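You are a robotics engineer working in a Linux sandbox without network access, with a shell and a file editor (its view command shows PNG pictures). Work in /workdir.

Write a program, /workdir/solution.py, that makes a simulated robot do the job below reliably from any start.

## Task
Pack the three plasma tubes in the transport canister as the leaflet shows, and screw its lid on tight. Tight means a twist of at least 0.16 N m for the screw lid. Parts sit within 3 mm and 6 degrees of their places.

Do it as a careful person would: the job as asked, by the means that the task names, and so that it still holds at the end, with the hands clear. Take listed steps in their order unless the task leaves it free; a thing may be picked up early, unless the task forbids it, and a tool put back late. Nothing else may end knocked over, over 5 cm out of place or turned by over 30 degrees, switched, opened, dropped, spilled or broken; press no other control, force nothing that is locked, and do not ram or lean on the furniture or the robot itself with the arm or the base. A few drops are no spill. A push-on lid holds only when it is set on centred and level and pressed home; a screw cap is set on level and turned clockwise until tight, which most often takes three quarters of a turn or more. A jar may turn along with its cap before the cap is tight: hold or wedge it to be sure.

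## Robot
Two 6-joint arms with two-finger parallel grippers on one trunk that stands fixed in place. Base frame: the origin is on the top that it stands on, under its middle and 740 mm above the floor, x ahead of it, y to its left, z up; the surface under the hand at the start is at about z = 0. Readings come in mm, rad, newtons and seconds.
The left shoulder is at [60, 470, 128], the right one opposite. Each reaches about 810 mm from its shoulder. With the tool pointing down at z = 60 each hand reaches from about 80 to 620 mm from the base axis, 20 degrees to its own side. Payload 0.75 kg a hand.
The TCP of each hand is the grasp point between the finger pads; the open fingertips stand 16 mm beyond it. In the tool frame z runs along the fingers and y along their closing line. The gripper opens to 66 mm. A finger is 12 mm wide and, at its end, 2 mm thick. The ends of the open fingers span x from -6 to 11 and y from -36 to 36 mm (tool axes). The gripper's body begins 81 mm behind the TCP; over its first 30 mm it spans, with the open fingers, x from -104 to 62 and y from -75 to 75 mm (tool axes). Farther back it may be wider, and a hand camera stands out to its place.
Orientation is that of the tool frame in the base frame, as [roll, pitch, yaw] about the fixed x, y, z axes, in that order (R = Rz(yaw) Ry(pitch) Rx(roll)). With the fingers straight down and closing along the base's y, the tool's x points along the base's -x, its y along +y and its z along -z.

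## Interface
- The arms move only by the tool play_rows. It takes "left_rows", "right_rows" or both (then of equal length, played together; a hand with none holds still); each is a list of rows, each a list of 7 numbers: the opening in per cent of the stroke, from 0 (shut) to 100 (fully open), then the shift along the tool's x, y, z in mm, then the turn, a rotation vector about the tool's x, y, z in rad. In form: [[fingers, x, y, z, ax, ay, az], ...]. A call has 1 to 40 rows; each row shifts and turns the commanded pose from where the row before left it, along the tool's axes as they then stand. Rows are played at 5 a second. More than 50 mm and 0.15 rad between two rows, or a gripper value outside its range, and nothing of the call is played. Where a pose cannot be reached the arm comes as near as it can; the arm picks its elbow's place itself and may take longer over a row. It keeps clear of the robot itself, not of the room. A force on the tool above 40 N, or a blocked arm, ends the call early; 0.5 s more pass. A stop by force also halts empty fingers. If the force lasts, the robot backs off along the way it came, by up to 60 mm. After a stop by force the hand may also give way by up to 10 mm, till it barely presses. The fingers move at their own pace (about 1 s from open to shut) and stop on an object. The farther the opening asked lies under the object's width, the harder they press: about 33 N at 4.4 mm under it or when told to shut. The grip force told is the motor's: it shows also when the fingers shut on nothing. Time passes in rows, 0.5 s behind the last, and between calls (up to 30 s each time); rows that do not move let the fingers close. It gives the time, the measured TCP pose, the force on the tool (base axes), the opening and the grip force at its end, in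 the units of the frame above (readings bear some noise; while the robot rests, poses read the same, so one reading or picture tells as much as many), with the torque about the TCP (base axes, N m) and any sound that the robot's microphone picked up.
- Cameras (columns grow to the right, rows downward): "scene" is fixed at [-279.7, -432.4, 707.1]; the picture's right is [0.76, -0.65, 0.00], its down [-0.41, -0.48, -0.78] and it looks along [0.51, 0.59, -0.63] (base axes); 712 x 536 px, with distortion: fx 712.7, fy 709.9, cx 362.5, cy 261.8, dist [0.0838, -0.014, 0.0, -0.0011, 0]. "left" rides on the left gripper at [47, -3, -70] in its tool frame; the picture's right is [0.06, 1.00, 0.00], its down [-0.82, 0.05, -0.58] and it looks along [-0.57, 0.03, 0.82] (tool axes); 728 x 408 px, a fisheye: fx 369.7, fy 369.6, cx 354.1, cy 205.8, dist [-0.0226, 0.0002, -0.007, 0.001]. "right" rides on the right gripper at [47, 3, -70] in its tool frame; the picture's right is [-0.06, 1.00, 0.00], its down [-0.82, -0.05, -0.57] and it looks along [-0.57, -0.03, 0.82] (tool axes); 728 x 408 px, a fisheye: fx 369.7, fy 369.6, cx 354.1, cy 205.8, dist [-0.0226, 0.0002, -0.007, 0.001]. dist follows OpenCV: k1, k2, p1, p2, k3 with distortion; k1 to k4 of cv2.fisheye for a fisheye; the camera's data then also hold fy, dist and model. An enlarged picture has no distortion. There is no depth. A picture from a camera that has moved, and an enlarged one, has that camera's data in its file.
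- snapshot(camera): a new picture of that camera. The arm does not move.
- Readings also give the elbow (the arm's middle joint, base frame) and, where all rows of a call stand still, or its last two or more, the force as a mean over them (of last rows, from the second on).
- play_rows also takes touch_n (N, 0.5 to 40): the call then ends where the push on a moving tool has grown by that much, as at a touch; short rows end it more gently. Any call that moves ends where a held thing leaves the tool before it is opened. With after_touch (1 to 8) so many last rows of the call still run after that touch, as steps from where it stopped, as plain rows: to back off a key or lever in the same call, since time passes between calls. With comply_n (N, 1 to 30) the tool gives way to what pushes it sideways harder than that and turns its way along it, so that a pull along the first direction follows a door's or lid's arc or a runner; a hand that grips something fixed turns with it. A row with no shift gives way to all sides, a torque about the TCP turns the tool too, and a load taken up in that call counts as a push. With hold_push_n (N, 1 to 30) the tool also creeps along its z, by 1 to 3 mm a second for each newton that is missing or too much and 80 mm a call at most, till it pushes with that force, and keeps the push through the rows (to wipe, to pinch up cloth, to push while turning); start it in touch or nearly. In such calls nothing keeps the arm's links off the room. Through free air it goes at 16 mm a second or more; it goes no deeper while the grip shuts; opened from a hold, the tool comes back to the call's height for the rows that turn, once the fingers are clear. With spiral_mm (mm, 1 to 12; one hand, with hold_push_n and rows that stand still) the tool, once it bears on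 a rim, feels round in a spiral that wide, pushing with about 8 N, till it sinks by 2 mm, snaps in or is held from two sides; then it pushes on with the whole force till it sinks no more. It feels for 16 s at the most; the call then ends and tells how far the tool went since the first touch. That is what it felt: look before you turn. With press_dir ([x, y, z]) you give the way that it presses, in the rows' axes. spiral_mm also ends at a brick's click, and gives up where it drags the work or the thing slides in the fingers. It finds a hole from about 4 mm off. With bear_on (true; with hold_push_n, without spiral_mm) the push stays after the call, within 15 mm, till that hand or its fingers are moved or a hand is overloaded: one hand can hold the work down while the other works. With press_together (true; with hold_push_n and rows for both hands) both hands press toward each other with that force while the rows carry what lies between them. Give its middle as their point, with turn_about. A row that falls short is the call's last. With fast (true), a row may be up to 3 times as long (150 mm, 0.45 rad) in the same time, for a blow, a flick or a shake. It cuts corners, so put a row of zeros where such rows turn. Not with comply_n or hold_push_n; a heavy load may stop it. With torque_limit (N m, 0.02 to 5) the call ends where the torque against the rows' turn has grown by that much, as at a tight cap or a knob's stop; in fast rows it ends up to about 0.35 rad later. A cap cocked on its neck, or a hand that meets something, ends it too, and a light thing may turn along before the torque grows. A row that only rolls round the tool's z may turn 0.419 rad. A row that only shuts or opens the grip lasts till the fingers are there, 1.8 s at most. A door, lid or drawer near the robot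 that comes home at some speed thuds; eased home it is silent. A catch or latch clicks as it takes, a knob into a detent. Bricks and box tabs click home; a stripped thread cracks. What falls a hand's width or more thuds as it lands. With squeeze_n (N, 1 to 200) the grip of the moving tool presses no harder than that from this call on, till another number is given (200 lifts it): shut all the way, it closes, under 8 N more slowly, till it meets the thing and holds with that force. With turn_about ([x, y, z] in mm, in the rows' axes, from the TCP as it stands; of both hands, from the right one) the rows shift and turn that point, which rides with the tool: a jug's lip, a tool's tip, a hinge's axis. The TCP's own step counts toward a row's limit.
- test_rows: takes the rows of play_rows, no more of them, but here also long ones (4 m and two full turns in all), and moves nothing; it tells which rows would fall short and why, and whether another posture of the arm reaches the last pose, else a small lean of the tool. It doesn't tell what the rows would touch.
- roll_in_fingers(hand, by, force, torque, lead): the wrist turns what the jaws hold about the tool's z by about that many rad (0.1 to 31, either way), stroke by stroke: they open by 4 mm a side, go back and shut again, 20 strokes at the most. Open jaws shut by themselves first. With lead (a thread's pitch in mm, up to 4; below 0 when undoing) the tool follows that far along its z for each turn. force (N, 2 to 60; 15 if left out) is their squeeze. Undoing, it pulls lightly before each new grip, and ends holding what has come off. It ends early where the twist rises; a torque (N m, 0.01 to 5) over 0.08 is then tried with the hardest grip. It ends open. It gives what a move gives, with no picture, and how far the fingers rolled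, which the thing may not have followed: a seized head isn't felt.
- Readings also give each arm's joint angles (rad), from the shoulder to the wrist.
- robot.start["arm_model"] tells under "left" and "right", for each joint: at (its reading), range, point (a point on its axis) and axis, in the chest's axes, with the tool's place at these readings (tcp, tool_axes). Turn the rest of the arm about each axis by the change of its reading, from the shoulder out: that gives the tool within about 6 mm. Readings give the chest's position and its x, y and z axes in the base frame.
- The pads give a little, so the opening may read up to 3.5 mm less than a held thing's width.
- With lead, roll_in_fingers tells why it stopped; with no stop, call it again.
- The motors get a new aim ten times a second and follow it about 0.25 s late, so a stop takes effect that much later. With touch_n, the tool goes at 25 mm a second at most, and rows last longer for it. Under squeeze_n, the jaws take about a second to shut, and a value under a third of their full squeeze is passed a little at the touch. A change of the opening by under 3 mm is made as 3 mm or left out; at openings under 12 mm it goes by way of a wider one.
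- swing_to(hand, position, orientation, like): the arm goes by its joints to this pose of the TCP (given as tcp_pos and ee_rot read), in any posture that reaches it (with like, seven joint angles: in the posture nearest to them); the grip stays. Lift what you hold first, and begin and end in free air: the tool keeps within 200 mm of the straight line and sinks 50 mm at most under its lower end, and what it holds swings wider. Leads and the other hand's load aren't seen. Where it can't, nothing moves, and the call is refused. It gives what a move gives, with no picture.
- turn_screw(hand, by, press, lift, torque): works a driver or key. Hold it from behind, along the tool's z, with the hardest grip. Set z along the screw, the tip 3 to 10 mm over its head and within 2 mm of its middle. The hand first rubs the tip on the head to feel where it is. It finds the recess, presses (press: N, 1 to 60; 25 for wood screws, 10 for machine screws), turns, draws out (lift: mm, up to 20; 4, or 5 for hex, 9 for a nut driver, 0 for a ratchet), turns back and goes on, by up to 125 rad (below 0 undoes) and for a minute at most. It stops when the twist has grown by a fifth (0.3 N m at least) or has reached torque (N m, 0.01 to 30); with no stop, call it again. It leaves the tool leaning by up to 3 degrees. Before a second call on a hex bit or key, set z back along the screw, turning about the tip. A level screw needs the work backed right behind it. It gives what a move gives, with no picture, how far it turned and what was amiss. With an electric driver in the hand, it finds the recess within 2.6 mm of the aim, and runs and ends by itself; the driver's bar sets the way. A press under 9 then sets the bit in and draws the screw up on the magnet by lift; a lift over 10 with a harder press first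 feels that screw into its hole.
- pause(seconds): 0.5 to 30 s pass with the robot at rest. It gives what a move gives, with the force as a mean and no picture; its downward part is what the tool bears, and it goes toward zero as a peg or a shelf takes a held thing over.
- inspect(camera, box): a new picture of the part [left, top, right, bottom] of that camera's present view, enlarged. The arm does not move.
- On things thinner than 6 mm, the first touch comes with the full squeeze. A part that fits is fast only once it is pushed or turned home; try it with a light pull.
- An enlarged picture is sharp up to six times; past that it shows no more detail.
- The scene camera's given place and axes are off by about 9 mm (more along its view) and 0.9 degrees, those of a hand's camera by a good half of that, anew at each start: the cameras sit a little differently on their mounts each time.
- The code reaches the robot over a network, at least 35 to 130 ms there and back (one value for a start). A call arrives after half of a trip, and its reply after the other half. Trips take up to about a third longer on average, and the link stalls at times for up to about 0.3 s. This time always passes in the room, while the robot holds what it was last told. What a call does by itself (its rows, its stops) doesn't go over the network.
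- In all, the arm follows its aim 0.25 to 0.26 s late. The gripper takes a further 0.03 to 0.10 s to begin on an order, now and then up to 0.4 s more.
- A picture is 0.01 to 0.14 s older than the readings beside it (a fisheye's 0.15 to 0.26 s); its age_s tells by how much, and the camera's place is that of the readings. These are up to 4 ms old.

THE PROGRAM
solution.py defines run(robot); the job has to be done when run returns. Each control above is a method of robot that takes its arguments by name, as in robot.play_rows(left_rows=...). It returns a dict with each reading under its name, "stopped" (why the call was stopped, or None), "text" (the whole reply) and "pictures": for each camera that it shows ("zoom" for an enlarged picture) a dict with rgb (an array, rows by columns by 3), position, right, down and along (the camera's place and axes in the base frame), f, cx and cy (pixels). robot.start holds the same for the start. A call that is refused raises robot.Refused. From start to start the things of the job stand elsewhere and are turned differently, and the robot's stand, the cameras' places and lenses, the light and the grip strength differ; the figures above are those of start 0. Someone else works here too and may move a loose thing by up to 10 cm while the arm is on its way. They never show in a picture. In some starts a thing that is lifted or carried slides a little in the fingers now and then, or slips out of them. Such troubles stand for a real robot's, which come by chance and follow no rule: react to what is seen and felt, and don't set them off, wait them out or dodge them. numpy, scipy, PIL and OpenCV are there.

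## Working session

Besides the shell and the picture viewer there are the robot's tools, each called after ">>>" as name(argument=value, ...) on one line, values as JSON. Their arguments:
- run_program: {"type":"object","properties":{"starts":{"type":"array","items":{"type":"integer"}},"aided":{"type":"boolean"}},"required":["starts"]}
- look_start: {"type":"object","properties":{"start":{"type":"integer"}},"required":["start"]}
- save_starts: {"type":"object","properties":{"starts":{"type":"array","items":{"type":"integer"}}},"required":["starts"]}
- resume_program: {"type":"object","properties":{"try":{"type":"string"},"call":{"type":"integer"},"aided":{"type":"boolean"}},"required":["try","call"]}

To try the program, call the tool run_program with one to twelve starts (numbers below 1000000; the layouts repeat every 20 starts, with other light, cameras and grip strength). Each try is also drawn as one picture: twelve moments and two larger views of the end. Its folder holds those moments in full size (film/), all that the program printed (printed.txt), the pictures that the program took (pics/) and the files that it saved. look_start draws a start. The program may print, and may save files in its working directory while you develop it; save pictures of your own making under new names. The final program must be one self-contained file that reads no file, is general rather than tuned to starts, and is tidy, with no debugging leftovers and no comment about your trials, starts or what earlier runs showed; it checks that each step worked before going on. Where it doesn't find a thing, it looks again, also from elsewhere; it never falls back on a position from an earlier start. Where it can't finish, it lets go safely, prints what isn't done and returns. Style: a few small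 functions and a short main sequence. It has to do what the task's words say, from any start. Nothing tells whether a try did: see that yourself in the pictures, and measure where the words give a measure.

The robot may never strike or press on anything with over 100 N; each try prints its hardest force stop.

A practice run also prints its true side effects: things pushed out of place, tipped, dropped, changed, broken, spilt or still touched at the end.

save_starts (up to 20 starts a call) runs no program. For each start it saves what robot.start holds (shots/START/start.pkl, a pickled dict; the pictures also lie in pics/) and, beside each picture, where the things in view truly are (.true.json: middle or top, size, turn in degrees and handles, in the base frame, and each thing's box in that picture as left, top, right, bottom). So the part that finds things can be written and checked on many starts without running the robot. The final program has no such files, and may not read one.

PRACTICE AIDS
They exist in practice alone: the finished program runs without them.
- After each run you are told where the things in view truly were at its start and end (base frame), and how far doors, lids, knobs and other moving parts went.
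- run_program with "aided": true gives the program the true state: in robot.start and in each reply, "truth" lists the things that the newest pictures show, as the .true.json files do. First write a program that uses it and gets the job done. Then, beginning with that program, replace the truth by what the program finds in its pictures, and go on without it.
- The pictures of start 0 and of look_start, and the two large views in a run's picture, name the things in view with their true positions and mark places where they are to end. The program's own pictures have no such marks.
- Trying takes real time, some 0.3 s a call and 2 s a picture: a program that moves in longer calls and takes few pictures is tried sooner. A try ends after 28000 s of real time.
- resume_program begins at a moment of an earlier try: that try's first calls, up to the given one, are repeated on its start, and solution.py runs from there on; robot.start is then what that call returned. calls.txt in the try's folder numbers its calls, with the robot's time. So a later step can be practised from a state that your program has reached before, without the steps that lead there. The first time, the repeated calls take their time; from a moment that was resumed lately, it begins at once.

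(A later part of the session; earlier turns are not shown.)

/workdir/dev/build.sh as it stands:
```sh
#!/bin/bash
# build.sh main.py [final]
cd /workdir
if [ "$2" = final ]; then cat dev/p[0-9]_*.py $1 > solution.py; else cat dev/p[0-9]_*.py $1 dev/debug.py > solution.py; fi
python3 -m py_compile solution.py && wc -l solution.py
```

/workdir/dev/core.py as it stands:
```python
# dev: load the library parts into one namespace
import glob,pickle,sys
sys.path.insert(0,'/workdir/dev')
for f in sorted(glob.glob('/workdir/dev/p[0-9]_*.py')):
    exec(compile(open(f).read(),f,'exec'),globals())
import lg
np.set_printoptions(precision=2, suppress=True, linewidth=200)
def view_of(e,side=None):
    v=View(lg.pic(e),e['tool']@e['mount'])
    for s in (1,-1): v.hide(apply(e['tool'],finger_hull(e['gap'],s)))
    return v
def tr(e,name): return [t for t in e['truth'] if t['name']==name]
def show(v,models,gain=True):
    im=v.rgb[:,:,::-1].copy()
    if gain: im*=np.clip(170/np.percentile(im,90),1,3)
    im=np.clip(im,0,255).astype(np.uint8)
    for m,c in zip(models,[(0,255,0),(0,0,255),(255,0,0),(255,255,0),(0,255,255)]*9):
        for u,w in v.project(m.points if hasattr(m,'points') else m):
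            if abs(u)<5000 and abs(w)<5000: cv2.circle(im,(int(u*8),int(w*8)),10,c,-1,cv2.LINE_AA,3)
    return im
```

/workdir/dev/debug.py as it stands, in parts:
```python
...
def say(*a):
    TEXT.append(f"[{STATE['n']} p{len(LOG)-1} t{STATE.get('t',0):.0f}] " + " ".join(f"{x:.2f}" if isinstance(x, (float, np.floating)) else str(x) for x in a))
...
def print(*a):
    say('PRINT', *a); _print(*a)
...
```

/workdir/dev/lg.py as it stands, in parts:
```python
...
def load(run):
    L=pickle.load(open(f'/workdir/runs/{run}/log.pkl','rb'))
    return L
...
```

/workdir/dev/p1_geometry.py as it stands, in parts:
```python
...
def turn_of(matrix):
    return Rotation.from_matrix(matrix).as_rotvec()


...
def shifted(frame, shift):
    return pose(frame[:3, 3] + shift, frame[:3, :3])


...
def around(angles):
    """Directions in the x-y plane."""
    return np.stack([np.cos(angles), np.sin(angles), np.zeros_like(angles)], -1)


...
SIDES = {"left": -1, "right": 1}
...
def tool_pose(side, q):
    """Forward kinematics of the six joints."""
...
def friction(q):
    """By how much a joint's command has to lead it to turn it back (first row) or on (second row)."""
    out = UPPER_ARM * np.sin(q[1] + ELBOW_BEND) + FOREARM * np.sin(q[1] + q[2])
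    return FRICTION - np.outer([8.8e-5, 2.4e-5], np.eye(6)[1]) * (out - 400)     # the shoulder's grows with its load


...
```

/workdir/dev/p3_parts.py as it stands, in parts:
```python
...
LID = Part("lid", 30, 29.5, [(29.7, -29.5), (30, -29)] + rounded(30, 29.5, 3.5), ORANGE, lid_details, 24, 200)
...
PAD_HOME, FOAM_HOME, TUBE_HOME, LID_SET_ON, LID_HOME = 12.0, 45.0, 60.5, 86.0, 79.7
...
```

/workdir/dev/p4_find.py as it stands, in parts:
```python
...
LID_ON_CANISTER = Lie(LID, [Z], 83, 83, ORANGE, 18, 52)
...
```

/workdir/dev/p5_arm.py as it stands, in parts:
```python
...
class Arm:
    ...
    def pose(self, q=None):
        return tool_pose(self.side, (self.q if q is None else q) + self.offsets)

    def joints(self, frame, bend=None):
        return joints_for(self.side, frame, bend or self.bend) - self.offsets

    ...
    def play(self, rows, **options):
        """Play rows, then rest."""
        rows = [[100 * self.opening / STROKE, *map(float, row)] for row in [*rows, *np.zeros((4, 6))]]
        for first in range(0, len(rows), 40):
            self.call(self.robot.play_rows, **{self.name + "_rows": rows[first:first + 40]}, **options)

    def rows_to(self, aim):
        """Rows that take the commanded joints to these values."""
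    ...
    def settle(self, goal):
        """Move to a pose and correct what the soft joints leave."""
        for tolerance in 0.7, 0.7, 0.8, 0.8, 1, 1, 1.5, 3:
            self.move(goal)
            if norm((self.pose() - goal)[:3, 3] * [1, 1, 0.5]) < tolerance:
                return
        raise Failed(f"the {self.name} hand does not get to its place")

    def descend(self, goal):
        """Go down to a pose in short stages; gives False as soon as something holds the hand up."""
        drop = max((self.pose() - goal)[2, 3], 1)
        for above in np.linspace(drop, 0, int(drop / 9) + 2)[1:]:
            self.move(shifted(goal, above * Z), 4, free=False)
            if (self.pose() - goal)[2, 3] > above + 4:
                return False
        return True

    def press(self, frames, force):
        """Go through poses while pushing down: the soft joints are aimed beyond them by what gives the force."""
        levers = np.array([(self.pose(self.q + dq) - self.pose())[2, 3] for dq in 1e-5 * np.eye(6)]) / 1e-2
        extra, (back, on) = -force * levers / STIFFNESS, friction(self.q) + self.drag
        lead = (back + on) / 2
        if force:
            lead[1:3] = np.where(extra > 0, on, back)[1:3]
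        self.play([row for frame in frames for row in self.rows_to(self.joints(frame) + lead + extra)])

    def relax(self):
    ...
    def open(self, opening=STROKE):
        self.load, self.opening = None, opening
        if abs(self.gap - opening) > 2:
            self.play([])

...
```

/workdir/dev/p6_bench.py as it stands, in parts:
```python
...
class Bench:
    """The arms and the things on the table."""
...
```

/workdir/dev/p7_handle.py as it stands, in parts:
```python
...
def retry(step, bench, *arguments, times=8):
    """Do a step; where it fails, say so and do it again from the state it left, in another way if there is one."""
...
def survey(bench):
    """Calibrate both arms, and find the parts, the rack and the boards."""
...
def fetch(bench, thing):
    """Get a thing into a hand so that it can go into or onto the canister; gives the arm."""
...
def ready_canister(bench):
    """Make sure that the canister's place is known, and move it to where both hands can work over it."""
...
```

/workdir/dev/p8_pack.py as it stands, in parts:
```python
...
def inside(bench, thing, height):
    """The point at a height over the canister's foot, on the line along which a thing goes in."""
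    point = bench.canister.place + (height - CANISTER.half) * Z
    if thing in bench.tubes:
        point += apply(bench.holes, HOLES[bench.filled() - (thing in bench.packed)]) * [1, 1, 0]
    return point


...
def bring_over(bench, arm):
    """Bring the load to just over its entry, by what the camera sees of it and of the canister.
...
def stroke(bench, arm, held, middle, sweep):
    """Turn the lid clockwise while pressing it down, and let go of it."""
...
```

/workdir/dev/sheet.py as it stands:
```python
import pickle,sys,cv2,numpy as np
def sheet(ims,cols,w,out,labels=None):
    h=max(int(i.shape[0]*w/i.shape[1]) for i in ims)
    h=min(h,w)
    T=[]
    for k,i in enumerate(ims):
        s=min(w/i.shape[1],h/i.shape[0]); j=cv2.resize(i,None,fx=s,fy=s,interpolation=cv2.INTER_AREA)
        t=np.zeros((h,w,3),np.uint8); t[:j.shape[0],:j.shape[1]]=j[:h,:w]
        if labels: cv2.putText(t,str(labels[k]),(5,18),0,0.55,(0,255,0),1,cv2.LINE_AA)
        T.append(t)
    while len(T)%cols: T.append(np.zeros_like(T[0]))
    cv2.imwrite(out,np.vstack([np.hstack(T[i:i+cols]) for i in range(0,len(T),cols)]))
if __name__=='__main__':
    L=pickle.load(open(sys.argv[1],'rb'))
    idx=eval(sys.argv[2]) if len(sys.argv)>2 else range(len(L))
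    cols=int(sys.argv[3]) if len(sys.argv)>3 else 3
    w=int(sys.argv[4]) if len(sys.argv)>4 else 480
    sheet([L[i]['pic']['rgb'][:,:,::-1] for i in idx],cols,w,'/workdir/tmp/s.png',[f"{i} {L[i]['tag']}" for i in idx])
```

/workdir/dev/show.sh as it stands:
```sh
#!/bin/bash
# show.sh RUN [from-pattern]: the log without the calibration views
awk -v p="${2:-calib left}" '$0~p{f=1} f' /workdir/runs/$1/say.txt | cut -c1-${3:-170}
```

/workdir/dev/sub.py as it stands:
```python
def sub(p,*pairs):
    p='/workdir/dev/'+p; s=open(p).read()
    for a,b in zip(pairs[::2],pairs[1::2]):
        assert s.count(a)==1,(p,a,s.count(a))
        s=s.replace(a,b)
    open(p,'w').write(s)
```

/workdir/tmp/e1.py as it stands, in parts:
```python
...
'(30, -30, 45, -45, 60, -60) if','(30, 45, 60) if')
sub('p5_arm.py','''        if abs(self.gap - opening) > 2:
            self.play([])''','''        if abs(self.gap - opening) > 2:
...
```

```bash
cd /workdir && cat > tmp/drift.py <<'E'
exec(open('/workdir/dev/core.py').read())
M=pickle.load(open(f'/workdir/runs/{sys.argv[1]}/moves.pkl','rb')); name=sys.argv[2]
a,b=(int(sys.argv[3]),int(sys.argv[4])) if len(sys.argv)>3 else (0,9999)
p=None; s=SIDES[name]
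for m in M:
    if m['arm']!=name: continue
    if p is not None and a<=m['n']<=b:
        d=m['q']-p['q']
        if np.abs(d[1:3]).min()>0.02:
            back,on=friction(m['q']); lead=np.where(d>0.005,on,np.where(d<-0.005,back,(on+back)/2))
            T,C=tool_pose(s,m['q']+lead),tool_pose(s,m['aim'])
            print(m['n'],m['at'].round(),'dpos',(T-C)[:3,3].round(1),'drot',(turn_of(T[:3,:3]@C[:3,:3].T)*1e3).round().astype(int),'dq',((m['q']+lead-m['aim'])*1e3).round().astype(int))
    p=m
E
python3 tmp/drift.py 038_start92 right | cut -c1-130
```

```text
10 [209. 100. 149.] dpos [-1.5 -2.  -0.4] drot [ 0 -1 -1] dq [  2 -12  23  -2 -11   3]
12 [109. -90. 251.] dpos [-0.7 -0.6  0.7] drot [-4  2  1] dq [ 1  1 -3  2  7 -1]
14 [190. -97. 149.] dpos [-0.1  0.3  0.1] drot [-2 -1 -5] dq [ 1  1 -2 -1  2  7]
16 [ 180. -128.  140.] dpos [-0.7 -1.   0.4] drot [-6  0  2] dq [ 2 -1 -1 -3  8  1]
18 [141. -97. 141.] dpos [-0.8  1.   0.6] drot [-1  4  5] dq [ 0  2 -6  6  3 -8]
20 [170. -67. 141.] dpos [-0.4  0.1  0.7] drot [-4 -2 -2] dq [ 3  2 -5 -4  7  6]
23 [ 233. -128.  150.] dpos [ 0.7 -0.2  1. ] drot [-1  0 -3] dq [-2  0 -3 -1  4  3]
26 [ 164. -174.  139.] dpos [-0.   0.6 -0.2] drot [-5  0 -1] dq [ 3  4 -4 -7  5  9]
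28 [ 203. -106.  140.] dpos [-0.5  0.1  0.6] drot [-2  3  2] dq [ 0  1 -3  2  5 -2]
31 [ 127. -142.  150.] dpos [0.1 0.2 0.3] drot [-6  4  3] dq [ -4   2  -5  11   4 -15]
34 [ 190. -379.  241.] dpos [0.2 1.1 1. ] drot [ 2 -2  3] dq [ 5  1 -4  0  0  1]
70 [  80. -229.  251.] dpos [-0.3  0.9  1. ] drot [0 1 1] dq [ 0  3 -6  1  3 -1]
72 [212. 119. 149.] dpos [-0.   0.6 -0.1] drot [ 3  4 -1] dq [-1  1  0  5 -3  0]
74 [ 190. -381.  241.] dpos [ 0.3 -0.5  1.3] drot [-5 -3 -9] dq [ 5  1 -5 -7  4 12]
82 [  80. -229.  250.] dpos [0.2 1.3 0.6] drot [-2  3  2] dq [-4  5 -7  4  2 -6]
84 [ 125. -180.  151.] dpos [1.6 0.5 1.7] drot [ 0 -2 -4] dq [-4  1 -6 -2  6 -1]
86 [  79. -230.  250.] dpos [-1.3 -0.4  0.2] drot [ 2  4 -1] dq [ 3 -2  1  3  0  5]
88 [197. -71. 139.] dpos [-1.4 -0.2 -0.7] drot [1 0 1] dq [ 3 -2  6  1 -5  2]
89 [197. -71. 109.] dpos [-1.6  0.7 -0. ] drot [-2 -1 -1] dq [ 5  2 -2 -1  2  6]
93 [207. -81.  58.] dpos [-0.4  0.4  0.5] drot [-5  2 -2] dq [ 1  3 -7  0  9  3]
95 [207. -80.  75.] dpos [-0.3  0.7  0.4] drot [1 0 0] dq [ 1  1 -3  1  1  1]
96 [193. -27.  76.] dpos [-1.   0.9  0.2] drot [-3  3 -2] dq [ 2  4 -7  2  6  3]
103 [192. -27.  92.] dpos [-0.1  0.   1.2] drot [ 0  2 -3] dq [ 0 -1 -3  1  5  2]
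105 [193. -27. 142.] dpos [ 0.1 -0.5  1.9] drot [ 1  1 -3] dq [-1 -3 -2  1  4  2]
106 [ 190. -380.  240.] dpos [ 0.  -0.   0.9] drot [-2  2  1] dq [ 0  3 -5 -1  5  0]
262 [ 168. -192.  140.] dpos [ 1.4  0.6 -0.2] drot [ 0  1 -1] dq [-5  4 -3  2  0 -4]
263 [ 167. -193.  119.] dpos [0.7 0.8 0.7] drot [-1 -4 -1] dq [ 1  2 -5 -4  3  3]
266 [ 180. -184.   63.] dpos [0.  1.6 0.5] drot [2 5 3] dq [-2  3 -6  7  2 -9]
269 [ 189. -192.   71.] dpos [0.8 1.2 2.5] drot [ 8 -6  0] dq [ 1 -6 -2 -2 -2  1]
270 [ 174. -174.   69.] dpos [0.1 1.1 0.6] drot [ 3 -3 -6] dq [ 1  1 -3 -1  1  8]
271 [ 191. -175.   70.] dpos [0.3 2.  1. ] drot [ 0 -3  0] dq [ 3  3 -9 -2  4  4]
272 [ 171. -190.   69.] dpos [-0.3  1.7  1.4] drot [-4  2  3] dq [  1   4 -10   5  10  -7]
273 [ 181. -182.   70.] dpos [-0.2  1.4 -0.2] drot [-1  0 -3] dq [ 2  5 -5  0  1  5]
274 [ 182. -182.   88.] dpos [0.3 1.3 0.3] drot [ 3  5 -2] dq [-3  3 -5  6  1 -4]
275 [ 184. -181.  180.] dpos [1.2 0.3 0.4] drot [-2  0 -3] dq [-3  3 -5 -1  3  0]
276 [104.  53. 181.] dpos [ 0.2 -0.8  0.9] drot [-4  4  1] dq [-2  1 -5  4  8 -2]
280 [179. -35. 182.] dpos [-1.6  0.2  2.3] drot [ 3  3 -4] dq [ 2 -2 -4  3  5  6]
281 [180. -33. 128.] dpos [-1.6  2.3  1.1] drot [ 0  0 -5] dq [  5   5 -12   0   7  10]
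290 [184. -35. 140.] dpos [ 2.1  0.5 -1.2] drot [ 0 -2 -4] dq [-3  4 -2 -2 -2  1]
292 [190. -25. 159.] dpos [ 1.2  1.8 -2.9] drot [-2  1 -6] dq [-1 10 -5  0 -2  4]
294 [180. -34. 133.] dpos [-0.6  1.1 -1.2] drot [-1 -5 -5] dq [ 4  4 -2 -6 -2 10]
299 [182. -34. 101.] dpos [ 1.8  1.3 -3.1] drot [ 2 -2 -2] dq [-2  7 -1 -1 -9  0]
305 [184. -33. 133.] dpos [ 0.4  2.  -2.7] drot [ 2  0 -3] dq [ 0  7 -1  0 -8  3]
309 [181. -30. 128.] dpos [ 0.5  1.3 -5.8] drot [-1 -2 -4] dq [  1   9   6  -3 -15   5]
313 [182. -30.  99.] dpos [ 1.6  1.4 -4. ] drot [ 0 -4 -6] dq [ -1   9   0  -5 -10   7]
318 [187. -30. 131.] dpos [ 0.4  1.4 -4.1] drot [ 4 -2 -3] dq [  0   4   8  -1 -16   4]
320 [153. -77. 143.] dpos [-0.3  1.4 -6.2] drot [ 3  3 -5] dq [  3  19   7 -54   3  68]
321 [154. -76.  78.] dpos [-1.9  2.  -5.9] drot [3 1 4] dq [  5  24   1 -43  13  50]
323 [162. -62.  46.] dpos [-0.   3.1 -5.5] drot [0 0 0] dq [  0  26  -9 -21  10  25]
331 [158. -65. 140.] dpos [-0.2  2.5 -5. ] drot [ 0  4 -3] dq [  1  19  -1 -35   0  44]
332 [148. -70. 136.] dpos [-0.2  2.7 -6.7] drot [ 5  4 -6] dq [  1  24   1 -33  -1  50]
333 [147. -73.  83.] dpos [-2.   1.5 -5.6] drot [ 1  3 -2] dq [  6  21  -1 -18   6  33]
342 [177. -36.  24.] dpos [-0.9  2.4 -6.2] drot [1 4 1] dq [  1  23  -7 -21   4  27]
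387 [156. -62.  48.] dpos [ 0.3  2.1 -6.7] drot [ 0  3 -3] dq [ -1  26  -6 -23   6  33]
389 [146. -71. 141.] dpos [-2.4  2.8 -6.3] drot [2 9 5] dq [  2  19   2 -23 -10  37]
390 [119. -45. 152.] dpos [-1.7  2.  -6.2] drot [ 0  6 -1] dq [  1  11   5   4 -15   7]
392 [ 185. -378.  238.] dpos [-0.7  1.9 -3.6] drot [ 3 -4  1] dq [ 14  -3  14  -1 -16  12]
```

```bash
cd /workdir && python3 tmp/drift.py 038_start67 left 100 400| cut -c1-130 | head -60
```

```text
100 [ 70. 121.  33.] dpos [-0.7  0.2  1.1] drot [ 2  4 -3] dq [ 0 -1 -2  4  6 -6]
102 [ 71. 119.  50.] dpos [ 0.2 -1.5  0.5] drot [2 1 0] dq [-1  5 -8  0  5 -1]
103 [ 71. 119. 152.] dpos [ 0.1 -0.5  1.8] drot [ 0 -1  0] dq [ 0  0 -6 -1  6  1]
104 [189.  37. 150.] dpos [2.  0.1 1.1] drot [0 0 0] dq [-4  1 -6  0  4 -4]
108 [147. -39. 141.] dpos [1.1 1.2 1.9] drot [ 2 -5 -2] dq [-1 -4  1 -5  4 -2]
122 [255. 201. 140.] dpos [ 1.1 -0.5  0.3] drot [ 0 -3  3] dq [ 0  2 -3 -3  0  3]
123 [255. 203. 100.] dpos [ 1.4  0.6 -0.5] drot [ 2 -5  3] dq [-1  1  0 -6 -2  4]
125 [246. 203.  75.] dpos [ 0.6  0.  -0.3] drot [ 1 -1  1] dq [-1  1 -1 -2 -1  1]
126 [248. 204.  55.] dpos [1.6 0.4 0. ] drot [ 2 -3  3] dq [-3  2 -2 -4  0  2]
128 [248. 204.  72.] dpos [ 2.1 -0.3  0.3] drot [ 1 -2  3] dq [-4  4 -6 -2  2  1]
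129 [248. 205. 178.] dpos [ 1.4  1.7 -1. ] drot [ 2 -2 -2] dq [-5 -1  5 -2 -3 -7]
130 [121.  46. 181.] dpos [-0.8  1.4  1.4] drot [ 1 -4 -1] dq [ 3 -5  3 -4  3  2]
134 [130. -43. 172.] dpos [-0.1 -0.9 -1.1] drot [-1  1  5] dq [ 0  5 -6  2  1  5]
144 [141. -37. 110.] dpos [0.3 1.8 2. ] drot [-5  1  0] dq [ -2 -12  13   1  -6  -2]
153 [182.   4. 150.] dpos [-0.3 -0.2  0.5] drot [ 4 -1 -2] dq [ 2  2 -6 -3  7  2]
158 [117.  75. 139.] dpos [0.6 0.  1.2] drot [ 0 -2  2] dq [-1 -1 -3 -2  4  1]
160 [106.  74. 114.] dpos [ 0.6 -1.8  0.3] drot [-2  4  0] dq [-3  5 -8  4  2 -4]
162 [104.  75.  92.] dpos [-0.1 -0.4  0.3] drot [ 0  2 -3] dq [ 0  1 -3  2  2 -4]
164 [104.  75. 112.] dpos [-0.2 -0.1  0.7] drot [-2  0  0] dq [ 1 -1  0  0  0  1]
165 [105.  76. 129.] dpos [ 0.2  0.4 -0.2] drot [-1  0  1] dq [ 0 -2  3  0 -2  1]
166 [104.  76. 211.] dpos [-0.3  0.3  1.3] drot [-2 -1  1] dq [ 1 -2 -1 -1  2  2]
167 [152.  30. 210.] dpos [ 1.2 -0.7  0.2] drot [ 4 -2 -3] dq [ -1   7 -11  -3   8  -4]
172 [149. -30. 199.] dpos [1.3 0.3 0. ] drot [ 0 -6 -3] dq [ 0 -2  2 -5 -2 -5]
173 [148. -29. 165.] dpos [-0.2  1.   0.8] drot [-1 -5 -8] dq [ 2 -6  8 -4 -4 -6]
183 [204. -10. 150.] dpos [0.2 0.2 0.8] drot [ 1  1 -2] dq [-1  1 -5  1  6 -1]
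187 [157.  72. 139.] dpos [ 1.4 -1.1  1.7] drot [-5 -1 -4] dq [-3  0 -6  0  1 -7]
193 [146.  71.  94.] dpos [ 0.9 -1.6  0.1] drot [ 1  1 -3] dq [-2  6 -9  1  5 -5]
195 [146.  71. 113.] dpos [ 0.5 -0.2  0.7] drot [ 0  0 -4] dq [-1  1 -3  1  3 -6]
197 [147.  68. 214.] dpos [ 0.8 -1.3  4.9] drot [-1  0  4] dq [ -1   5 -23   0  17   3]
198 [133.  26. 212.] dpos [ 2.1 -0.5  1.4] drot [1 5 0] dq [ -6   5 -12   4   9  -5]
202 [130. -36. 210.] dpos [ 2.5 -2.5 -0.2] drot [1 1 4] dq [ -5  17 -29   1  13   0]
203 [129. -35. 166.] dpos [ 2.7 -1.4 -0.2] drot [ 2  2 -1] dq [ -6  10 -15   2   8  -6]
214 [133. -34. 209.] dpos [ 1.3 -1.3  0.4] drot [1 0 3] dq [ -2  10 -19   0  10   1]
215 [ 76.  -2. 212.] dpos [1.7 0.5 0.5] drot [1 1 0] dq [-4 -1  0  1  2 -4]
219 [130. -34. 209.] dpos [ 1.4  1.9 -1.2] drot [ 1 -3  1] dq [ -2 -12  25  -3 -13  -2]
220 [128. -34. 165.] dpos [ 1.8  1.9 -0.4] drot [ 5 -2  3] dq [-3 -3  6 -3  2  0]
229 [130. -39. 211.] dpos [-0.4 -1.3  1.6] drot [-4 -4  2] dq [  2   5 -14  -3   5   4]
230 [172.   6. 213.] dpos [-0.7 -0.8  1.5] drot [ 0  2 -6] dq [  1   4 -12   2   8  -5]
234 [132. -40. 212.] dpos [ 0.9 -1.9  0.5] drot [ 2  1 -1] dq [ -1  22 -41   1  22  -1]
235 [132. -38. 169.] dpos [-0.4 -0.3  1. ] drot [ 2 -2 -7] dq [  2   5 -11  -2   9  -6]
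250 [108.  16. 151.] dpos [ 0.5 -0.4  0.5] drot [2 3 0] dq [-3  3 -6  4  5 -4]
254 [183.  77. 137.] dpos [ 1.1  0.2 -0.2] drot [0 3 1] dq [-4  1 -1  3  0 -3]
258 [190.  69.  92.] dpos [1.3 0.4 0.4] drot [ 2  5 -3] dq [ -5   2  -4   4   6 -10]
260 [189.  68. 112.] dpos [ 1.  -0.3  1.2] drot [ 3 -2 -2] dq [-1  2 -7 -3  7 -2]
262 [190.  66. 212.] dpos [ 0.6 -1.4  2.8] drot [-5  0 -8] dq [ -1   3 -13   2   5  -9]
263 [186.  -8. 211.] dpos [ 0.4 -0.6  0.2] drot [ 0 -1 -4] dq [ 0  4 -7 -1  3 -4]
267 [143. -46. 197.] dpos [-1.  -0.1  0.7] drot [ 2  2 -3] dq [  1   5 -13   2   9  -1]
268 [145. -54. 168.] dpos [-1.  -1.2  1.5] drot [ 0 -1  0] dq [  3   8 -19  -1  11   3]
278 [191. 379. 240.] dpos [ 1.2 -0.5  1.9] drot [ 5  0 -5] dq [  3   7 -10  -4   6  -2]
348 [190.  48. 157.] dpos [1.4 2.2 2.2] drot [-2  4  2] dq [-6 -7  3  4  3 -5]
349 [147. -34. 158.] dpos [0.9 0.8 3.5] drot [0 6 1] dq [ -4  -1 -10   6  12  -3]
373 [188.  45. 158.] dpos [-0.5 -0.8  2.1] drot [ 0  0 -4] dq [  2   2 -10   0   8  -2]
374 [191. 378. 240.] dpos [ 1.6 -2.1  1.7] drot [-2 -1 -3] dq [  4   8 -10   1   0   2]
```

```bash
cd /workdir/dev && python3 - <<'E'
from sub import sub
sub('p5_arm.py','''> above + 4:''','''> above + max(4, drop / 5):''',
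'''        self.play([row for frame in frames for row in self.rows_to(self.joints(frame) + lead + extra)])
''','''        self.adrift = True
        self.play([row for frame in frames for row in self.rows_to(self.joints(frame) + lead + extra)])
''')
E
cat > main_lid.py <<'E'
def run(robot):
    bench = Bench(robot)
    seed = int(abs(robot.start['left_tcp_pos'][0]) * 10 + abs(robot.start['right_tcp_pos'][1]) * 10)
    rng = np.random.default_rng(seed)
    off = rng.choice([2.5, 4, 5.5]) * around(np.array(rng.uniform(0, 6.28)))
    survey(bench)
    lid = bench.lid
    ready_canister(bench)
    arm = fetch(bench, lid)
    at = bring_over(bench, arm)
    arm.settle(shifted(at(66), off))
    goal = shifted(at(LID_SET_ON - LID.half - 1), off)
    ok = arm.descend(goal)
    print('off', off, norm(off), 'descended', ok, (arm.pose() - goal)[:3, 3])
    lid.lie, lid.lies = LID_ON_CANISTER, (LID_ON_CANISTER,)
    stroke(bench, arm, arm.held, inside(bench, lid, LID_SET_ON) + off, 5.4)
    for step, *a in (screw_on, 5.4), (screw_on, 2.4), (tighten,), (check_lid,):
        retry(step, bench, *a, times=2)
E
cd ..; dev/build.sh dev/main_lid.py; for d in runs/03[23]_*; do awk '/set_lid_on/{f=1} f' $d/say.txt | grep -m1 lowered | sed -E 's/.*lowered \[ *[-0-9.]+ +[-0-9.]+ +([-0-9.]+) *\].*/\1/'; done | tr '\n' ' '
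```

```text
1668 solution.py
0.25 2.01 -0.32 0.25 0.37 0.05 0.55 0.5 0.55 0.35 1.98 1.82 2.3 -1.24 0.95 0.47 0.37 1.76 1.99 0.5 0.05 
```

>>> run_program(starts=[89,90,95,80,82,85], aided=true)

```text
start 89: the program ran to its end; ended at 170 s after 78 calls; force stops 0; side effects: none; picture: runs/039_start89/film.png
truly, at the start (base frame, mm): transport canister middle [193.0, -27.0, 31.0], turned -59.0 degrees; absorbent pad middle [131.0, 274.0, 16.0], turned -120.0 degrees; foam insert middle [206.0, 262.0, 32.0], turned 123.0 degrees; plasma tube middle [55.0, 168.0, 51.0], turned -104.0 degrees; plasma tube middle [94.0, 159.0, 51.0], turned -104.0 degrees; plasma tube middle [133.0, 149.0, 51.0], turned -104.0 degrees; screw lid middle [97.0, -212.0, 35.0], turned 167.0 degrees; canister leaflet middle [411.0, 51.0, 133.0], turned -80.0 degrees; lid board middle [180.0, -197.0, 7.0], turned -118.0 degrees; tube board middle [99.0, 199.0, 19.0], turned -104.0 degrees
truly, at the end (base frame, mm): transport canister middle [193.0, -27.0, 31.0], turned -59.0 degrees; absorbent pad middle [131.0, 274.0, 16.0], turned -120.0 degrees; foam insert middle [206.0, 262.0, 32.0], turned 123.0 degrees; plasma tube middle [55.0, 168.0, 51.0], turned -104.0 degrees; plasma tube middle [94.0, 159.0, 51.0], turned -104.0 degrees; plasma tube middle [133.0, 149.0, 51.0], turned -104.0 degrees; screw lid middle [26.0, -192.0, 30.0], turned 148.0 degrees; lid board middle [180.0, -197.0, 7.0], turned -118.0 degrees; tube board middle [99.0, 199.0, 19.0], turned -104.0 degrees; canister leaflet middle [411.0, 51.0, 133.0], turned -80.0 degrees
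CRASH    close_on(bench, arm, thing, held, plan)
    ~~~~~~~~^^^^^^^^^^^^^^^^^^^^^^^^^^^^^^^
  File "solution.py", line 1623, in new
    r = old(*a, **k)
  File "solution.py", line 1109, in close_on
    bench.track(arm, thing)
    ~~~~~~~~~~~^^^^^^^^^^^^
  File "solution.py", line 975, in track
    raise Failed(f"the {thing.part.name} is not where it was")
<run_path>.Failed: the lid is not where it was

start 90: the program ran to its end; ended at 404 s after 189 calls; force stops 0; side effects: none; picture: runs/039_start90/film.png
truly, at the start (base frame, mm): transport canister middle [184.0, 6.0, 31.0], turned -82.0 degrees; absorbent pad middle [77.0, 278.0, 18.0], turned 103.0 degrees; foam insert middle [258.0, 293.0, 25.0], turned 90.0 degrees; plasma tube middle [113.0, 170.0, 51.0], turned -90.0 degrees; plasma tube middle [153.0, 170.0, 51.0], turned -90.0 degrees; plasma tube middle [193.0, 170.0, 51.0], turned -90.0 degrees; screw lid middle [173.0, -202.0, 36.0], turned 42.0 degrees; canister leaflet middle [401.0, -25.0, 133.0], turned -96.0 degrees; lid board middle [98.0, -176.0, 7.0], turned -75.0 degrees; tube board middle [148.0, 210.0, 19.0], turned -90.0 degrees
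truly, at the end (base frame, mm): transport canister middle [182.0, 1.0, 31.0], turned -130.0 degrees; absorbent pad middle [77.0, 278.0, 18.0], turned 103.0 degrees; foam insert middle [258.0, 293.0, 25.0], turned 90.0 degrees; plasma tube middle [113.0, 170.0, 51.0], turned -90.0 degrees; plasma tube middle [153.0, 170.0, 51.0], turned -90.0 degrees; plasma tube middle [193.0, 170.0, 51.0], turned -90.0 degrees; screw lid middle [182.0, 1.0, 80.0], turned -93.0 degrees; lid board middle [98.0, -176.0, 7.0], turned -75.0 degrees; tube board middle [148.0, 210.0, 19.0], turned -90.0 degrees; canister leaflet middle [401.0, -25.0, 133.0], turned -96.0 degrees
off [ 3.96 -0.55  0.  ] 3.9999999999999996 descended False [0.3  2.14 7.75]

start 95: the program ran to its end; ended at 168 s after 75 calls; force stops 0; side effects: none; picture: runs/039_start95/film.png
truly, at the start (base frame, mm): transport canister middle [143.0, -28.0, 31.0], turned -81.0 degrees; absorbent pad middle [67.0, 139.0, 15.0], turned 108.0 degrees; foam insert middle [229.0, 290.0, 32.0], turned 111.0 degrees; plasma tube middle [128.0, 165.0, 51.0], turned -92.0 degrees; plasma tube middle [168.0, 164.0, 51.0], turned -92.0 degrees; plasma tube middle [208.0, 162.0, 51.0], turned -92.0 degrees; screw lid middle [247.0, -176.0, 30.0], turned 94.0 degrees; canister leaflet middle [438.0, -18.0, 133.0], turned -80.0 degrees; tube board middle [164.0, 204.0, 19.0], turned -92.0 degrees; lid board middle [151.0, -171.0, 7.0], turned -88.0 degrees
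truly, at the end (base frame, mm): transport canister middle [143.0, -28.0, 31.0], turned -81.0 degrees; absorbent pad middle [67.0, 139.0, 15.0], turned 108.0 degrees; foam insert middle [229.0, 290.0, 32.0], turned 111.0 degrees; plasma tube middle [128.0, 165.0, 51.0], turned -92.0 degrees; plasma tube middle [168.0, 164.0, 51.0], turned -92.0 degrees; plasma tube middle [208.0, 162.0, 51.0], turned -92.0 degrees; screw lid middle [247.0, -176.0, 30.0], turned 94.0 degrees; lid board middle [151.0, -171.0, 7.0], turned -88.0 degrees; tube board middle [164.0, 204.0, 19.0], turned -92.0 degrees; canister leaflet middle [438.0, -18.0, 133.0], turned -80.0 degrees
CRASH ll last):
  File "solution.py", line 1663, in run
    _run(Spy(robot))
    ~~~~^^^^^^^^^^^^
  File "solution.py", line 1574, in run
    arm = fetch(bench, lid)
  File "solution.py", line 1236, in fetch
    turn_up(bench, thing)
    ~~~~~~~^^^^^^^^^^^^^^
  File "solution.py", line 1219, in turn_up
    raise Failed(f"no hand gets at the {thing.part.name}")
<run_path>.Failed: no hand gets at the lid

start 80: the program ran to its end; ended at 497 s after 222 calls; force stops 0; side effects: none; picture: runs/039_start80/film.png
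truly, at the start (base frame, mm): transport canister middle [179.0, 17.0, 31.0], turned -112.0 degrees; absorbent pad middle [112.0, 249.0, 18.0], turned -91.0 degrees; foam insert middle [262.0, 267.0, 25.0], turned 132.0 degrees; plasma tube middle [110.0, 179.0, 51.0], turned -91.0 degrees; plasma tube middle [150.0, 178.0, 51.0], turned -91.0 degrees; plasma tube middle [190.0, 177.0, 51.0], turned -91.0 degrees; screw lid middle [245.0, -232.0, 30.0], turned 177.0 degrees; canister leaflet middle [429.0, -20.0, 133.0], turned -111.0 degrees; tube board middle [146.0, 218.0, 19.0], turned -91.0 degrees; lid board middle [142.0, -187.0, 7.0], turned -99.0 degrees
truly, at the end (base frame, mm): transport canister middle [177.0, 16.0, 31.0], turned -157.0 degrees; absorbent pad middle [112.0, 249.0, 18.0], turned -91.0 degrees; foam insert middle [262.0, 267.0, 25.0], turned 132.0 degrees; plasma tube middle [110.0, 179.0, 51.0], turned -91.0 degrees; plasma tube middle [150.0, 178.0, 51.0], turned -91.0 degrees; plasma tube middle [190.0, 177.0, 51.0], turned -91.0 degrees; screw lid middle [177.0, 16.0, 80.0], turned 24.0 degrees; lid board middle [142.0, -187.0, 7.0], turned -99.0 degrees; tube board middle [146.0, 218.0, 19.0], turned -91.0 degrees; canister leaflet middle [445.0, -14.0, 133.0], turned -108.0 degrees
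off [5.45 0.73 0.  ] 5.5 descended False [1.76 2.59 7.26]

start 82: the program ran to its end; ended at 425 s after 205 calls; force stops 0; side effects: none; picture: runs/039_start82/film.png
truly, at the start (base frame, mm): transport canister middle [101.0, -89.0, 31.0], turned -127.0 degrees; absorbent pad middle [43.0, 230.0, 18.0], turned 20.0 degrees; foam insert middle [175.0, 271.0, 30.0], turned -48.0 degrees; plasma tube middle [88.0, 132.0, 51.0], turned -87.0 degrees; plasma tube middle [128.0, 134.0, 51.0], turned -87.0 degrees; plasma tube middle [168.0, 136.0, 51.0], turned -87.0 degrees; screw lid middle [131.0, -206.0, 34.0], turned -111.0 degrees; canister leaflet middle [355.0, -152.0, 133.0], turned -84.0 degrees; tube board middle [121.0, 174.0, 19.0], turned -87.0 degrees; lid board middle [51.0, -278.0, 7.0], turned -78.0 degrees
truly, at the end (base frame, mm): transport canister middle [101.0, -40.0, 31.0], turned -177.0 degrees; absorbent pad middle [43.0, 230.0, 18.0], turned 20.0 degrees; foam insert middle [175.0, 271.0, 30.0], turned -48.0 degrees; plasma tube middle [88.0, 132.0, 51.0], turned -87.0 degrees; plasma tube middle [128.0, 134.0, 51.0], turned -87.0 degrees; plasma tube middle [168.0, 136.0, 51.0], turned -87.0 degrees; screw lid middle [101.0, -40.0, 80.0], turned 101.0 degrees; canister leaflet middle [355.0, -152.0, 133.0], turned -84.0 degrees; lid board middle [51.0, -278.0, 7.0], turned -78.0 degrees; tube board middle [121.0, 174.0, 19.0], turned -87.0 degrees
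off [1.25 2.17 0.  ] 2.5 descended False [1.01 1.77 6.88]

start 85: the program ran to its end; ended at 417 s after 197 calls; force stops 0; side effects: none; picture: runs/039_start85/film.png
truly, at the start (base frame, mm): transport canister middle [112.0, -29.0, 31.0], turned -83.0 degrees; absorbent pad middle [55.0, 135.0, 15.0], turned 136.0 degrees; foam insert middle [173.0, 279.0, 25.0], turned 34.0 degrees; plasma tube middle [112.0, 108.0, 51.0], turned -96.0 degrees; plasma tube middle [151.0, 104.0, 51.0], turned -96.0 degrees; plasma tube middle [191.0, 100.0, 51.0], turned -96.0 degrees; screw lid middle [78.0, -293.0, 37.0], turned -110.0 degrees; canister leaflet middle [380.0, 60.0, 133.0], turned -91.0 degrees; tube board middle [151.0, 144.0, 19.0], turned -96.0 degrees; lid board middle [29.0, -246.0, 7.0], turned -81.0 degrees
truly, at the end (base frame, mm): transport canister middle [112.0, -26.0, 31.0], turned -132.0 degrees; absorbent pad middle [55.0, 135.0, 15.0], turned 136.0 degrees; foam insert middle [173.0, 279.0, 25.0], turned 34.0 degrees; plasma tube middle [112.0, 108.0, 51.0], turned -96.0 degrees; plasma tube middle [151.0, 104.0, 51.0], turned -96.0 degrees; plasma tube middle [191.0, 100.0, 51.0], turned -96.0 degrees; screw lid middle [112.0, -26.0, 80.0], turned -32.0 degrees; tube board middle [151.0, 144.0, 19.0], turned -96.0 degrees; canister leaflet middle [380.0, 60.0, 133.0], turned -91.0 degrees; lid board middle [29.0, -246.0, 7.0], turned -81.0 degrees
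off [2.44 3.17 0.  ] 4.0 descended False [1.31 2.14 6.46]
```

```bash
cd /workdir && dev/show.sh 039_start95 "calib left" 200 | head -24; echo; awk '/set_lid_on/{f=1} f' runs/038_start95/say.txt | head -12 | cut -c1-200;  grep "see lid" runs/038_start95/say.txt | head -3 | cut -c1-200
```

```text
[52 p19 t119] calib left [-0.    0.18  0.18 -2.04  2.3   2.91] [138.71 -23.88  28.99]
[52 p19 t119] agree [ 1.86 -5.01 -0.23] -0.06 0.17
[56 p21 t126]   see tube [120.2 168.9  48.9] ax[0.02 0.   1.  ] 0.93 1.00  T[128.0, 165.0, 51.0] t0 y-92.0
[58 p22 t129]   see tube [159.4 167.9  48.4] ax[ 0.07 -0.    1.  ] 0.95 0.93  T[168.0, 164.0, 51.0] t0 y-92.0
[60 p23 t131]   see tube [199.7 166.6  48.8] ax[0.06 0.   1.  ] 0.97 0.95  T[208.0, 162.0, 51.0] t0 y-92.0
[62 p24 t135]   see pad [ 61.7 142.6  13.8] ax[-0.36  0.01  0.93] 1.00 1.00  T[67.0, 139.0, 15.0] t21 y108.0
[66 p25 t146]   see foam insert [ 243.3 -151.    25.5] ax[0.97 0.19 0.18] 0.67 1.00  T[229.0, 290.0, 32.0] t21 y111.0
[73 p28 t165]   see lid [ 241.7 -176.7   29.1] ax[1.   0.07 0.02] 0.94 0.85  T[247.0, -176.0, 30.0] t90 y94.0
[75 p29 t168] Traceback (most recent call last):
  File "solution.py", line 1663, in run
    _run(Spy(robot))
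    ~~~~^^^^^^^^^^^^
  File "solution.py", line 1574, in run
    arm = fetch(bench, lid)
  File "solution.py", line 1236, in fetch
    turn_up(bench, thing)
    ~~~~~~~^^^^^^^^^^^^^^
  File "solution.py", line 1219, in turn_up
    raise Failed(f"no hand gets at the {thing.part.name}")
<run_path>.Failed: no hand gets at the lid

[75 p29 t168] END real 133.57

[232 p59 t460] STEP set_lid_on
[237 p60 t477]   see lid [ 242.1 -176.9   29.8] ax[1.   0.06 0.01] 0.98 1.00  T[247.0, -176.0, 30.0] t90 y94.0
[243 p60 t489]   gripped right lid gap 58.50 cost 6.17 bend 1 off [-0.44 -0.26  0.57] q [0.71 0.52 1.7  0.53 1.52 0.46]
[248 p61 t501]   load [4.1 0.1 8.7] ax[-0.72  0.   -0.7 ] 0.90 0.79 gap 58.50
[254 p61 t513]   stood
[258 p62 t526]   see lid [ 231.3 -269.3   28.7] ax[-0.01  0.    1.  ] 0.96 1.00  T[236.0, -268.0, 30.0] t0 y94.0
[265 p62 t539]   gripped right lid gap 58.50 cost 2.21 bend 1 off [0.35 0.5  0.1 ] q [ 0.88 -0.12  2.34  0.01  0.89 -2.23]
[269 p63 t547]   load [ 3.3 -0.  24.5] ax[ 0.  0. -1.] 0.75 0.80 gap 58.50
[270 p64 t547]   see canister [137.8 -28.3  28.8] ax[ 0. -0.  1.] 0.92 0.62  T[141.0, -29.0, 31.0] t0 y-81.0
[271 p65 t547]   holes 8.00
[281 p65 t574] STEP screw_on
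[284 p66 t585]   see lid [137.4 -28.6  81.6] ax[-0.01 -0.    1.  ] 0.97 1.00  T[141.0, -28.0, 83.0] t0 y-169.0
[75 p29 t170]   see lid [ 242.  -177.    29.3] ax[1.   0.06 0.02] 0.92 0.95  T[247.0, -176.0, 30.0] t90 y94.0
[237 p60 t477]   see lid [ 242.1 -176.9   29.8] ax[1.   0.06 0.01] 0.98 1.00  T[247.0, -176.0, 30.0] t90 y94.0
[258 p62 t526]   see lid [ 231.3 -269.3   28.7] ax[-0.01  0.    1.  ] 0.96 1.00  T[236.0, -268.0, 30.0] t0 y94.0
```

```bash
cd /workdir && cat dev/multi.py; python3 dev/multi.py 2 640 039_start95:20,25 2>/dev/null || python3 dev/multi.py 2 640 039_95:20,25; for d in runs/03[2-9]_*; do grep -h "see foam" $d/say.txt | head -1 | sed -E 's/.*\] ([01]\.[0-9]+) ([01]\.[0-9]+).*/\1/'; done | sort | uniq -c | tr '\n' ' '
```

```text
import sys; sys.path.insert(0,'/workdir/dev')
import lg
from sheet import sheet
ims=[];lab=[]
for a in sys.argv[3:]:
    run,idx=a.split(':'); import glob; run=glob.glob(f'/workdir/runs/{run.replace("_","_start")}')[0].split('/')[-1]; L=lg.load(run)
    for i in map(int,idx.split(',')):
        e=L[i]; e['fits']=sorted(e['fits'][-5:],key=lambda f:f[1])[-1:] if len(e['fits'])==5 else e['fits'][-1:]
        ims.append(lg.draw(e)); lab.append(f"{run} {i} "+" ".join(f"{s:.2f}" for _,s in e['fits']))
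sheet(ims,int(sys.argv[1]),int(sys.argv[2]),'/workdir/tmp/s.png',lab)
      1 0.37       1 0.56       1 0.57       1 0.66       1 0.67       1 0.89       1 0.90       2 0.91       1 0.92       4 0.93       6 0.94       3 0.95       4 0.96       6 0.97       9 0.98       2 0.99       1 1.00 
```

View /workdir/tmp/s.png

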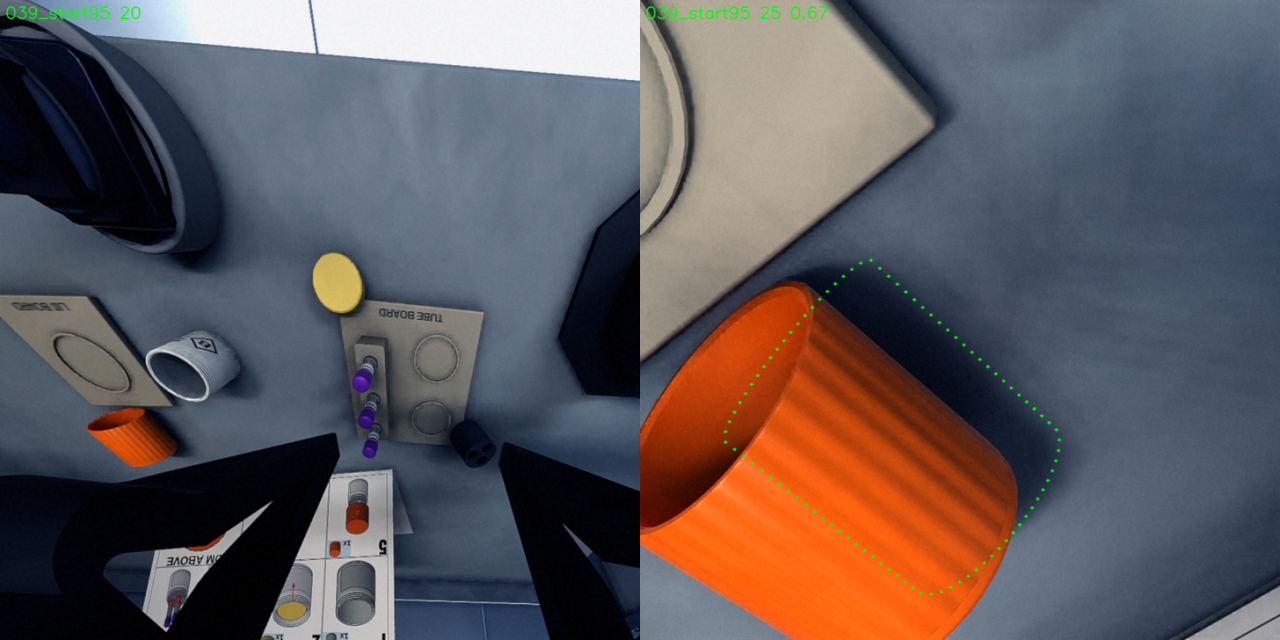

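```bash
cd /workdir && cat > tmp/shares.py <<'E'
import glob,re,collections,numpy as np
D=collections.defaultdict(list)
for f in sorted(glob.glob('/workdir/runs/03[2-9]_*/say.txt')+glob.glob('/workdir/runs/04*/say.txt')):
    for l in open(f):
        m=re.match(r'\[(\d+) p(\d+).*see ([a-z ]+) \[([^\]]*)\] ax\[[^\]]*\] ([\d.]+) ([\d.]+) (FLIP)? ?T\[([^\]]*)\]',l)
        if m:
            p=np.array(m.group(4).split(),float); t=np.array(m.group(8).split(','),float)
            D[m.group(3)].append((float(m.group(5)),float(m.group(6)),np.linalg.norm(p-t),f.split('/')[-2],m.group(2)))
for k,v in D.items():
    T=sorted(x for x in v if x[2]<22 and x[1]>0.35); F=sorted((x for x in v if x[2]>=22 and x[1]>0.35),reverse=True)
    print(k,len(T),'true lowest',[(x[0],x[1],round(x[2]),x[3],x[4]) for x in T[:7]],np.percentile([x[0] for x in T],[2,5,10,50]))
    print('   false',len(F),[(x[0],x[1],round(x[2]),x[3],x[4]) for x in F[:7]])
E
python3 tmp/shares.py
```

```text
canister 1174 true lowest [(0.47, 1.0, 22, '032_start53', '36'), (0.49, 1.0, 15, '032_start49', '4'), (0.49, 1.0, 22, '032_start53', '19'), (0.51, 1.0, 21, '032_start53', '22'), (0.53, 1.0, 22, '032_start53', '16'), (0.65, 0.47, 5, '032_start54', '59'), (0.67, 0.49, 5, '032_start46', '57')] [0.8   0.84  0.86  0.945]
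   false 124 [(0.98, 1.0, 28, '032_start53', '42'), (0.97, 1.0, 27, '039_start90', '15'), (0.97, 1.0, 27, '038_start90', '15'), (0.96, 1.0, 27, '032_start50', '14'), (0.95, 1.0, 22, '039_start89', '3'), (0.94, 1.0, 29, '032_start50', '12'), (0.94, 1.0, 26, '038_start90', '16')]
tube 249 true lowest [(0.81, 1.0, 3, '038_start91', '53'), (0.82, 1.0, 3, '038_start86', '41'), (0.82, 1.0, 5, '032_start52', '57'), (0.83, 1.0, 5, '032_start46', '43'), (0.84, 1.0, 2, '033_start68', '55'), (0.84, 1.0, 7, '038_start99', '53'), (0.84, 1.0, 7, '032_start59', '43')] [0.84 0.85 0.88 0.94]
   false 66 [(0.55, 1.0, 159, '036_start85', '23'), (0.51, 0.94, 78, '033_start67', '182'), (0.48, 1.0, 65, '033_start67', '145'), (0.48, 0.96, 85, '033_start67', '110'), (0.46, 1.0, 86, '033_start67', '83'), (0.46, 1.0, 78, '033_start67', '155'), (0.45, 1.0, 82, '033_start67', '173')]
pad 98 true lowest [(0.48, 1.0, 3, '032_start64', '32'), (0.91, 1.0, 5, '032_start78', '24'), (0.94, 1.0, 3, '038_start89', '30'), (0.95, 1.0, 5, '038_start80', '24'), (0.95, 1.0, 6, '033_start76', '24'), (0.97, 1.0, 5, '039_start80', '24'), (0.97, 1.0, 5, '033_start60', '24')] [0.9382 0.967  0.98   0.99  ]
   false 1 [(0.16, 0.85, 82, '036_start85', '31')]
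foam insert 86 true lowest [(0.83, 1.0, 6, '038_start91', '35'), (0.84, 1.0, 5, '032_start54', '37'), (0.84, 1.0, 6, '032_start78', '26'), (0.85, 1.0, 6, '033_start78', '26'), (0.86, 1.0, 4, '033_start65', '37'), (0.89, 1.0, 5, '033_start74', '45'), (0.89, 1.0, 5, '032_start51', '35')] [0.84   0.8675 0.895  0.96  ]
   false 7 [(0.67, 1.0, 441, '039_start95', '25'), (0.66, 1.0, 441, '038_start95', '25'), (0.57, 1.0, 453, '032_start78', '25'), (0.56, 1.0, 451, '033_start78', '25'), (0.37, 1.0, 508, '032_start53', '55'), (0.21, 0.87, 48, '033_start65', '35'), (0.17, 1.0, 74, '033_start60', '35')]
lid 289 true lowest [(0.56, 1.0, 3, '038_start86', '59'), (0.7, 1.0, 3, '038_start86', '62'), (0.83, 1.0, 11, '032_start53', '102'), (0.85, 1.0, 8, '033_start78', '76'), (0.85, 1.0, 10, '032_start49', '70'), (0.88, 1.0, 11, '033_start73', '69'), (0.89, 1.0, 1, '036_start85', '64')] [0.8876 0.93   0.94   0.97  ]
   false 1 [(0.18, 0.92, 93, '039_start89', '30')]
```

```bash
cd /workdir && awk '/set_lid_on/{f=1} f' runs/038_start86/say.txt | head -12 | cut -c1-200;  grep "see lid" runs/038_start86/say.txt | head -1 | cut -c1-200; python3 dev/multi.py 4 400 038_86:59,61,62,63
```

```text
[229 p58 t443] STEP set_lid_on
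[233 p59 t458]   see lid [  95.5 -289.8   36.3] ax[-0.47 -0.04  0.88] 0.56 1.00  T[93.0, -288.0, 37.0] t16 y121.0
[233 p59 t458] PRINT the lid is not where it was; trying again
[238 p61 t469]   see lid [  94.6 -292.    35.7] ax[-0.43  0.05  0.9 ] 0.97 1.00  T[93.0, -288.0, 37.0] t16 y121.0
[241 p62 t475]   see lid [  90.8 -287.7   35.7] ax[-0.31 -0.13  0.94] 0.70 1.00  T[93.0, -288.0, 37.0] t16 y121.0
[241 p62 t475] PRINT the lid lies differently; trying again
[245 p63 t482]   see lid [  90.4 -286.    35.4] ax[-0.22 -0.19  0.96] 0.97 1.00  T[93.0, -288.0, 37.0] t16 y121.0
[250 p63 t491]   gripped right lid gap 58.80 cost 2.00 bend 1 off [ 0.53  0.5  -0.39] q [ 1.72 -0.53  2.7  -0.37  0.83 -0.14]
[254 p64 t502]   load [ 3.  -0.2 25.1] ax[ 0.03 -0.   -1.  ] 0.91 0.79 gap 58.50
[255 p65 t502]   see canister [117.1 -38.1  29.6] ax[ 0.01 -0.01  1.  ] 0.88 0.49  T[121.0, -40.0, 31.0] t0 y-68.0
[256 p66 t502]   holes -2.00
[267 p66 t529] STEP screw_on
[63 p26 t141]   see lid [  94.9 -292.1   36. ] ax[-0.45  0.05  0.89] 0.97 1.00  T[93.0, -288.0, 37.0] t16 y121.0
```

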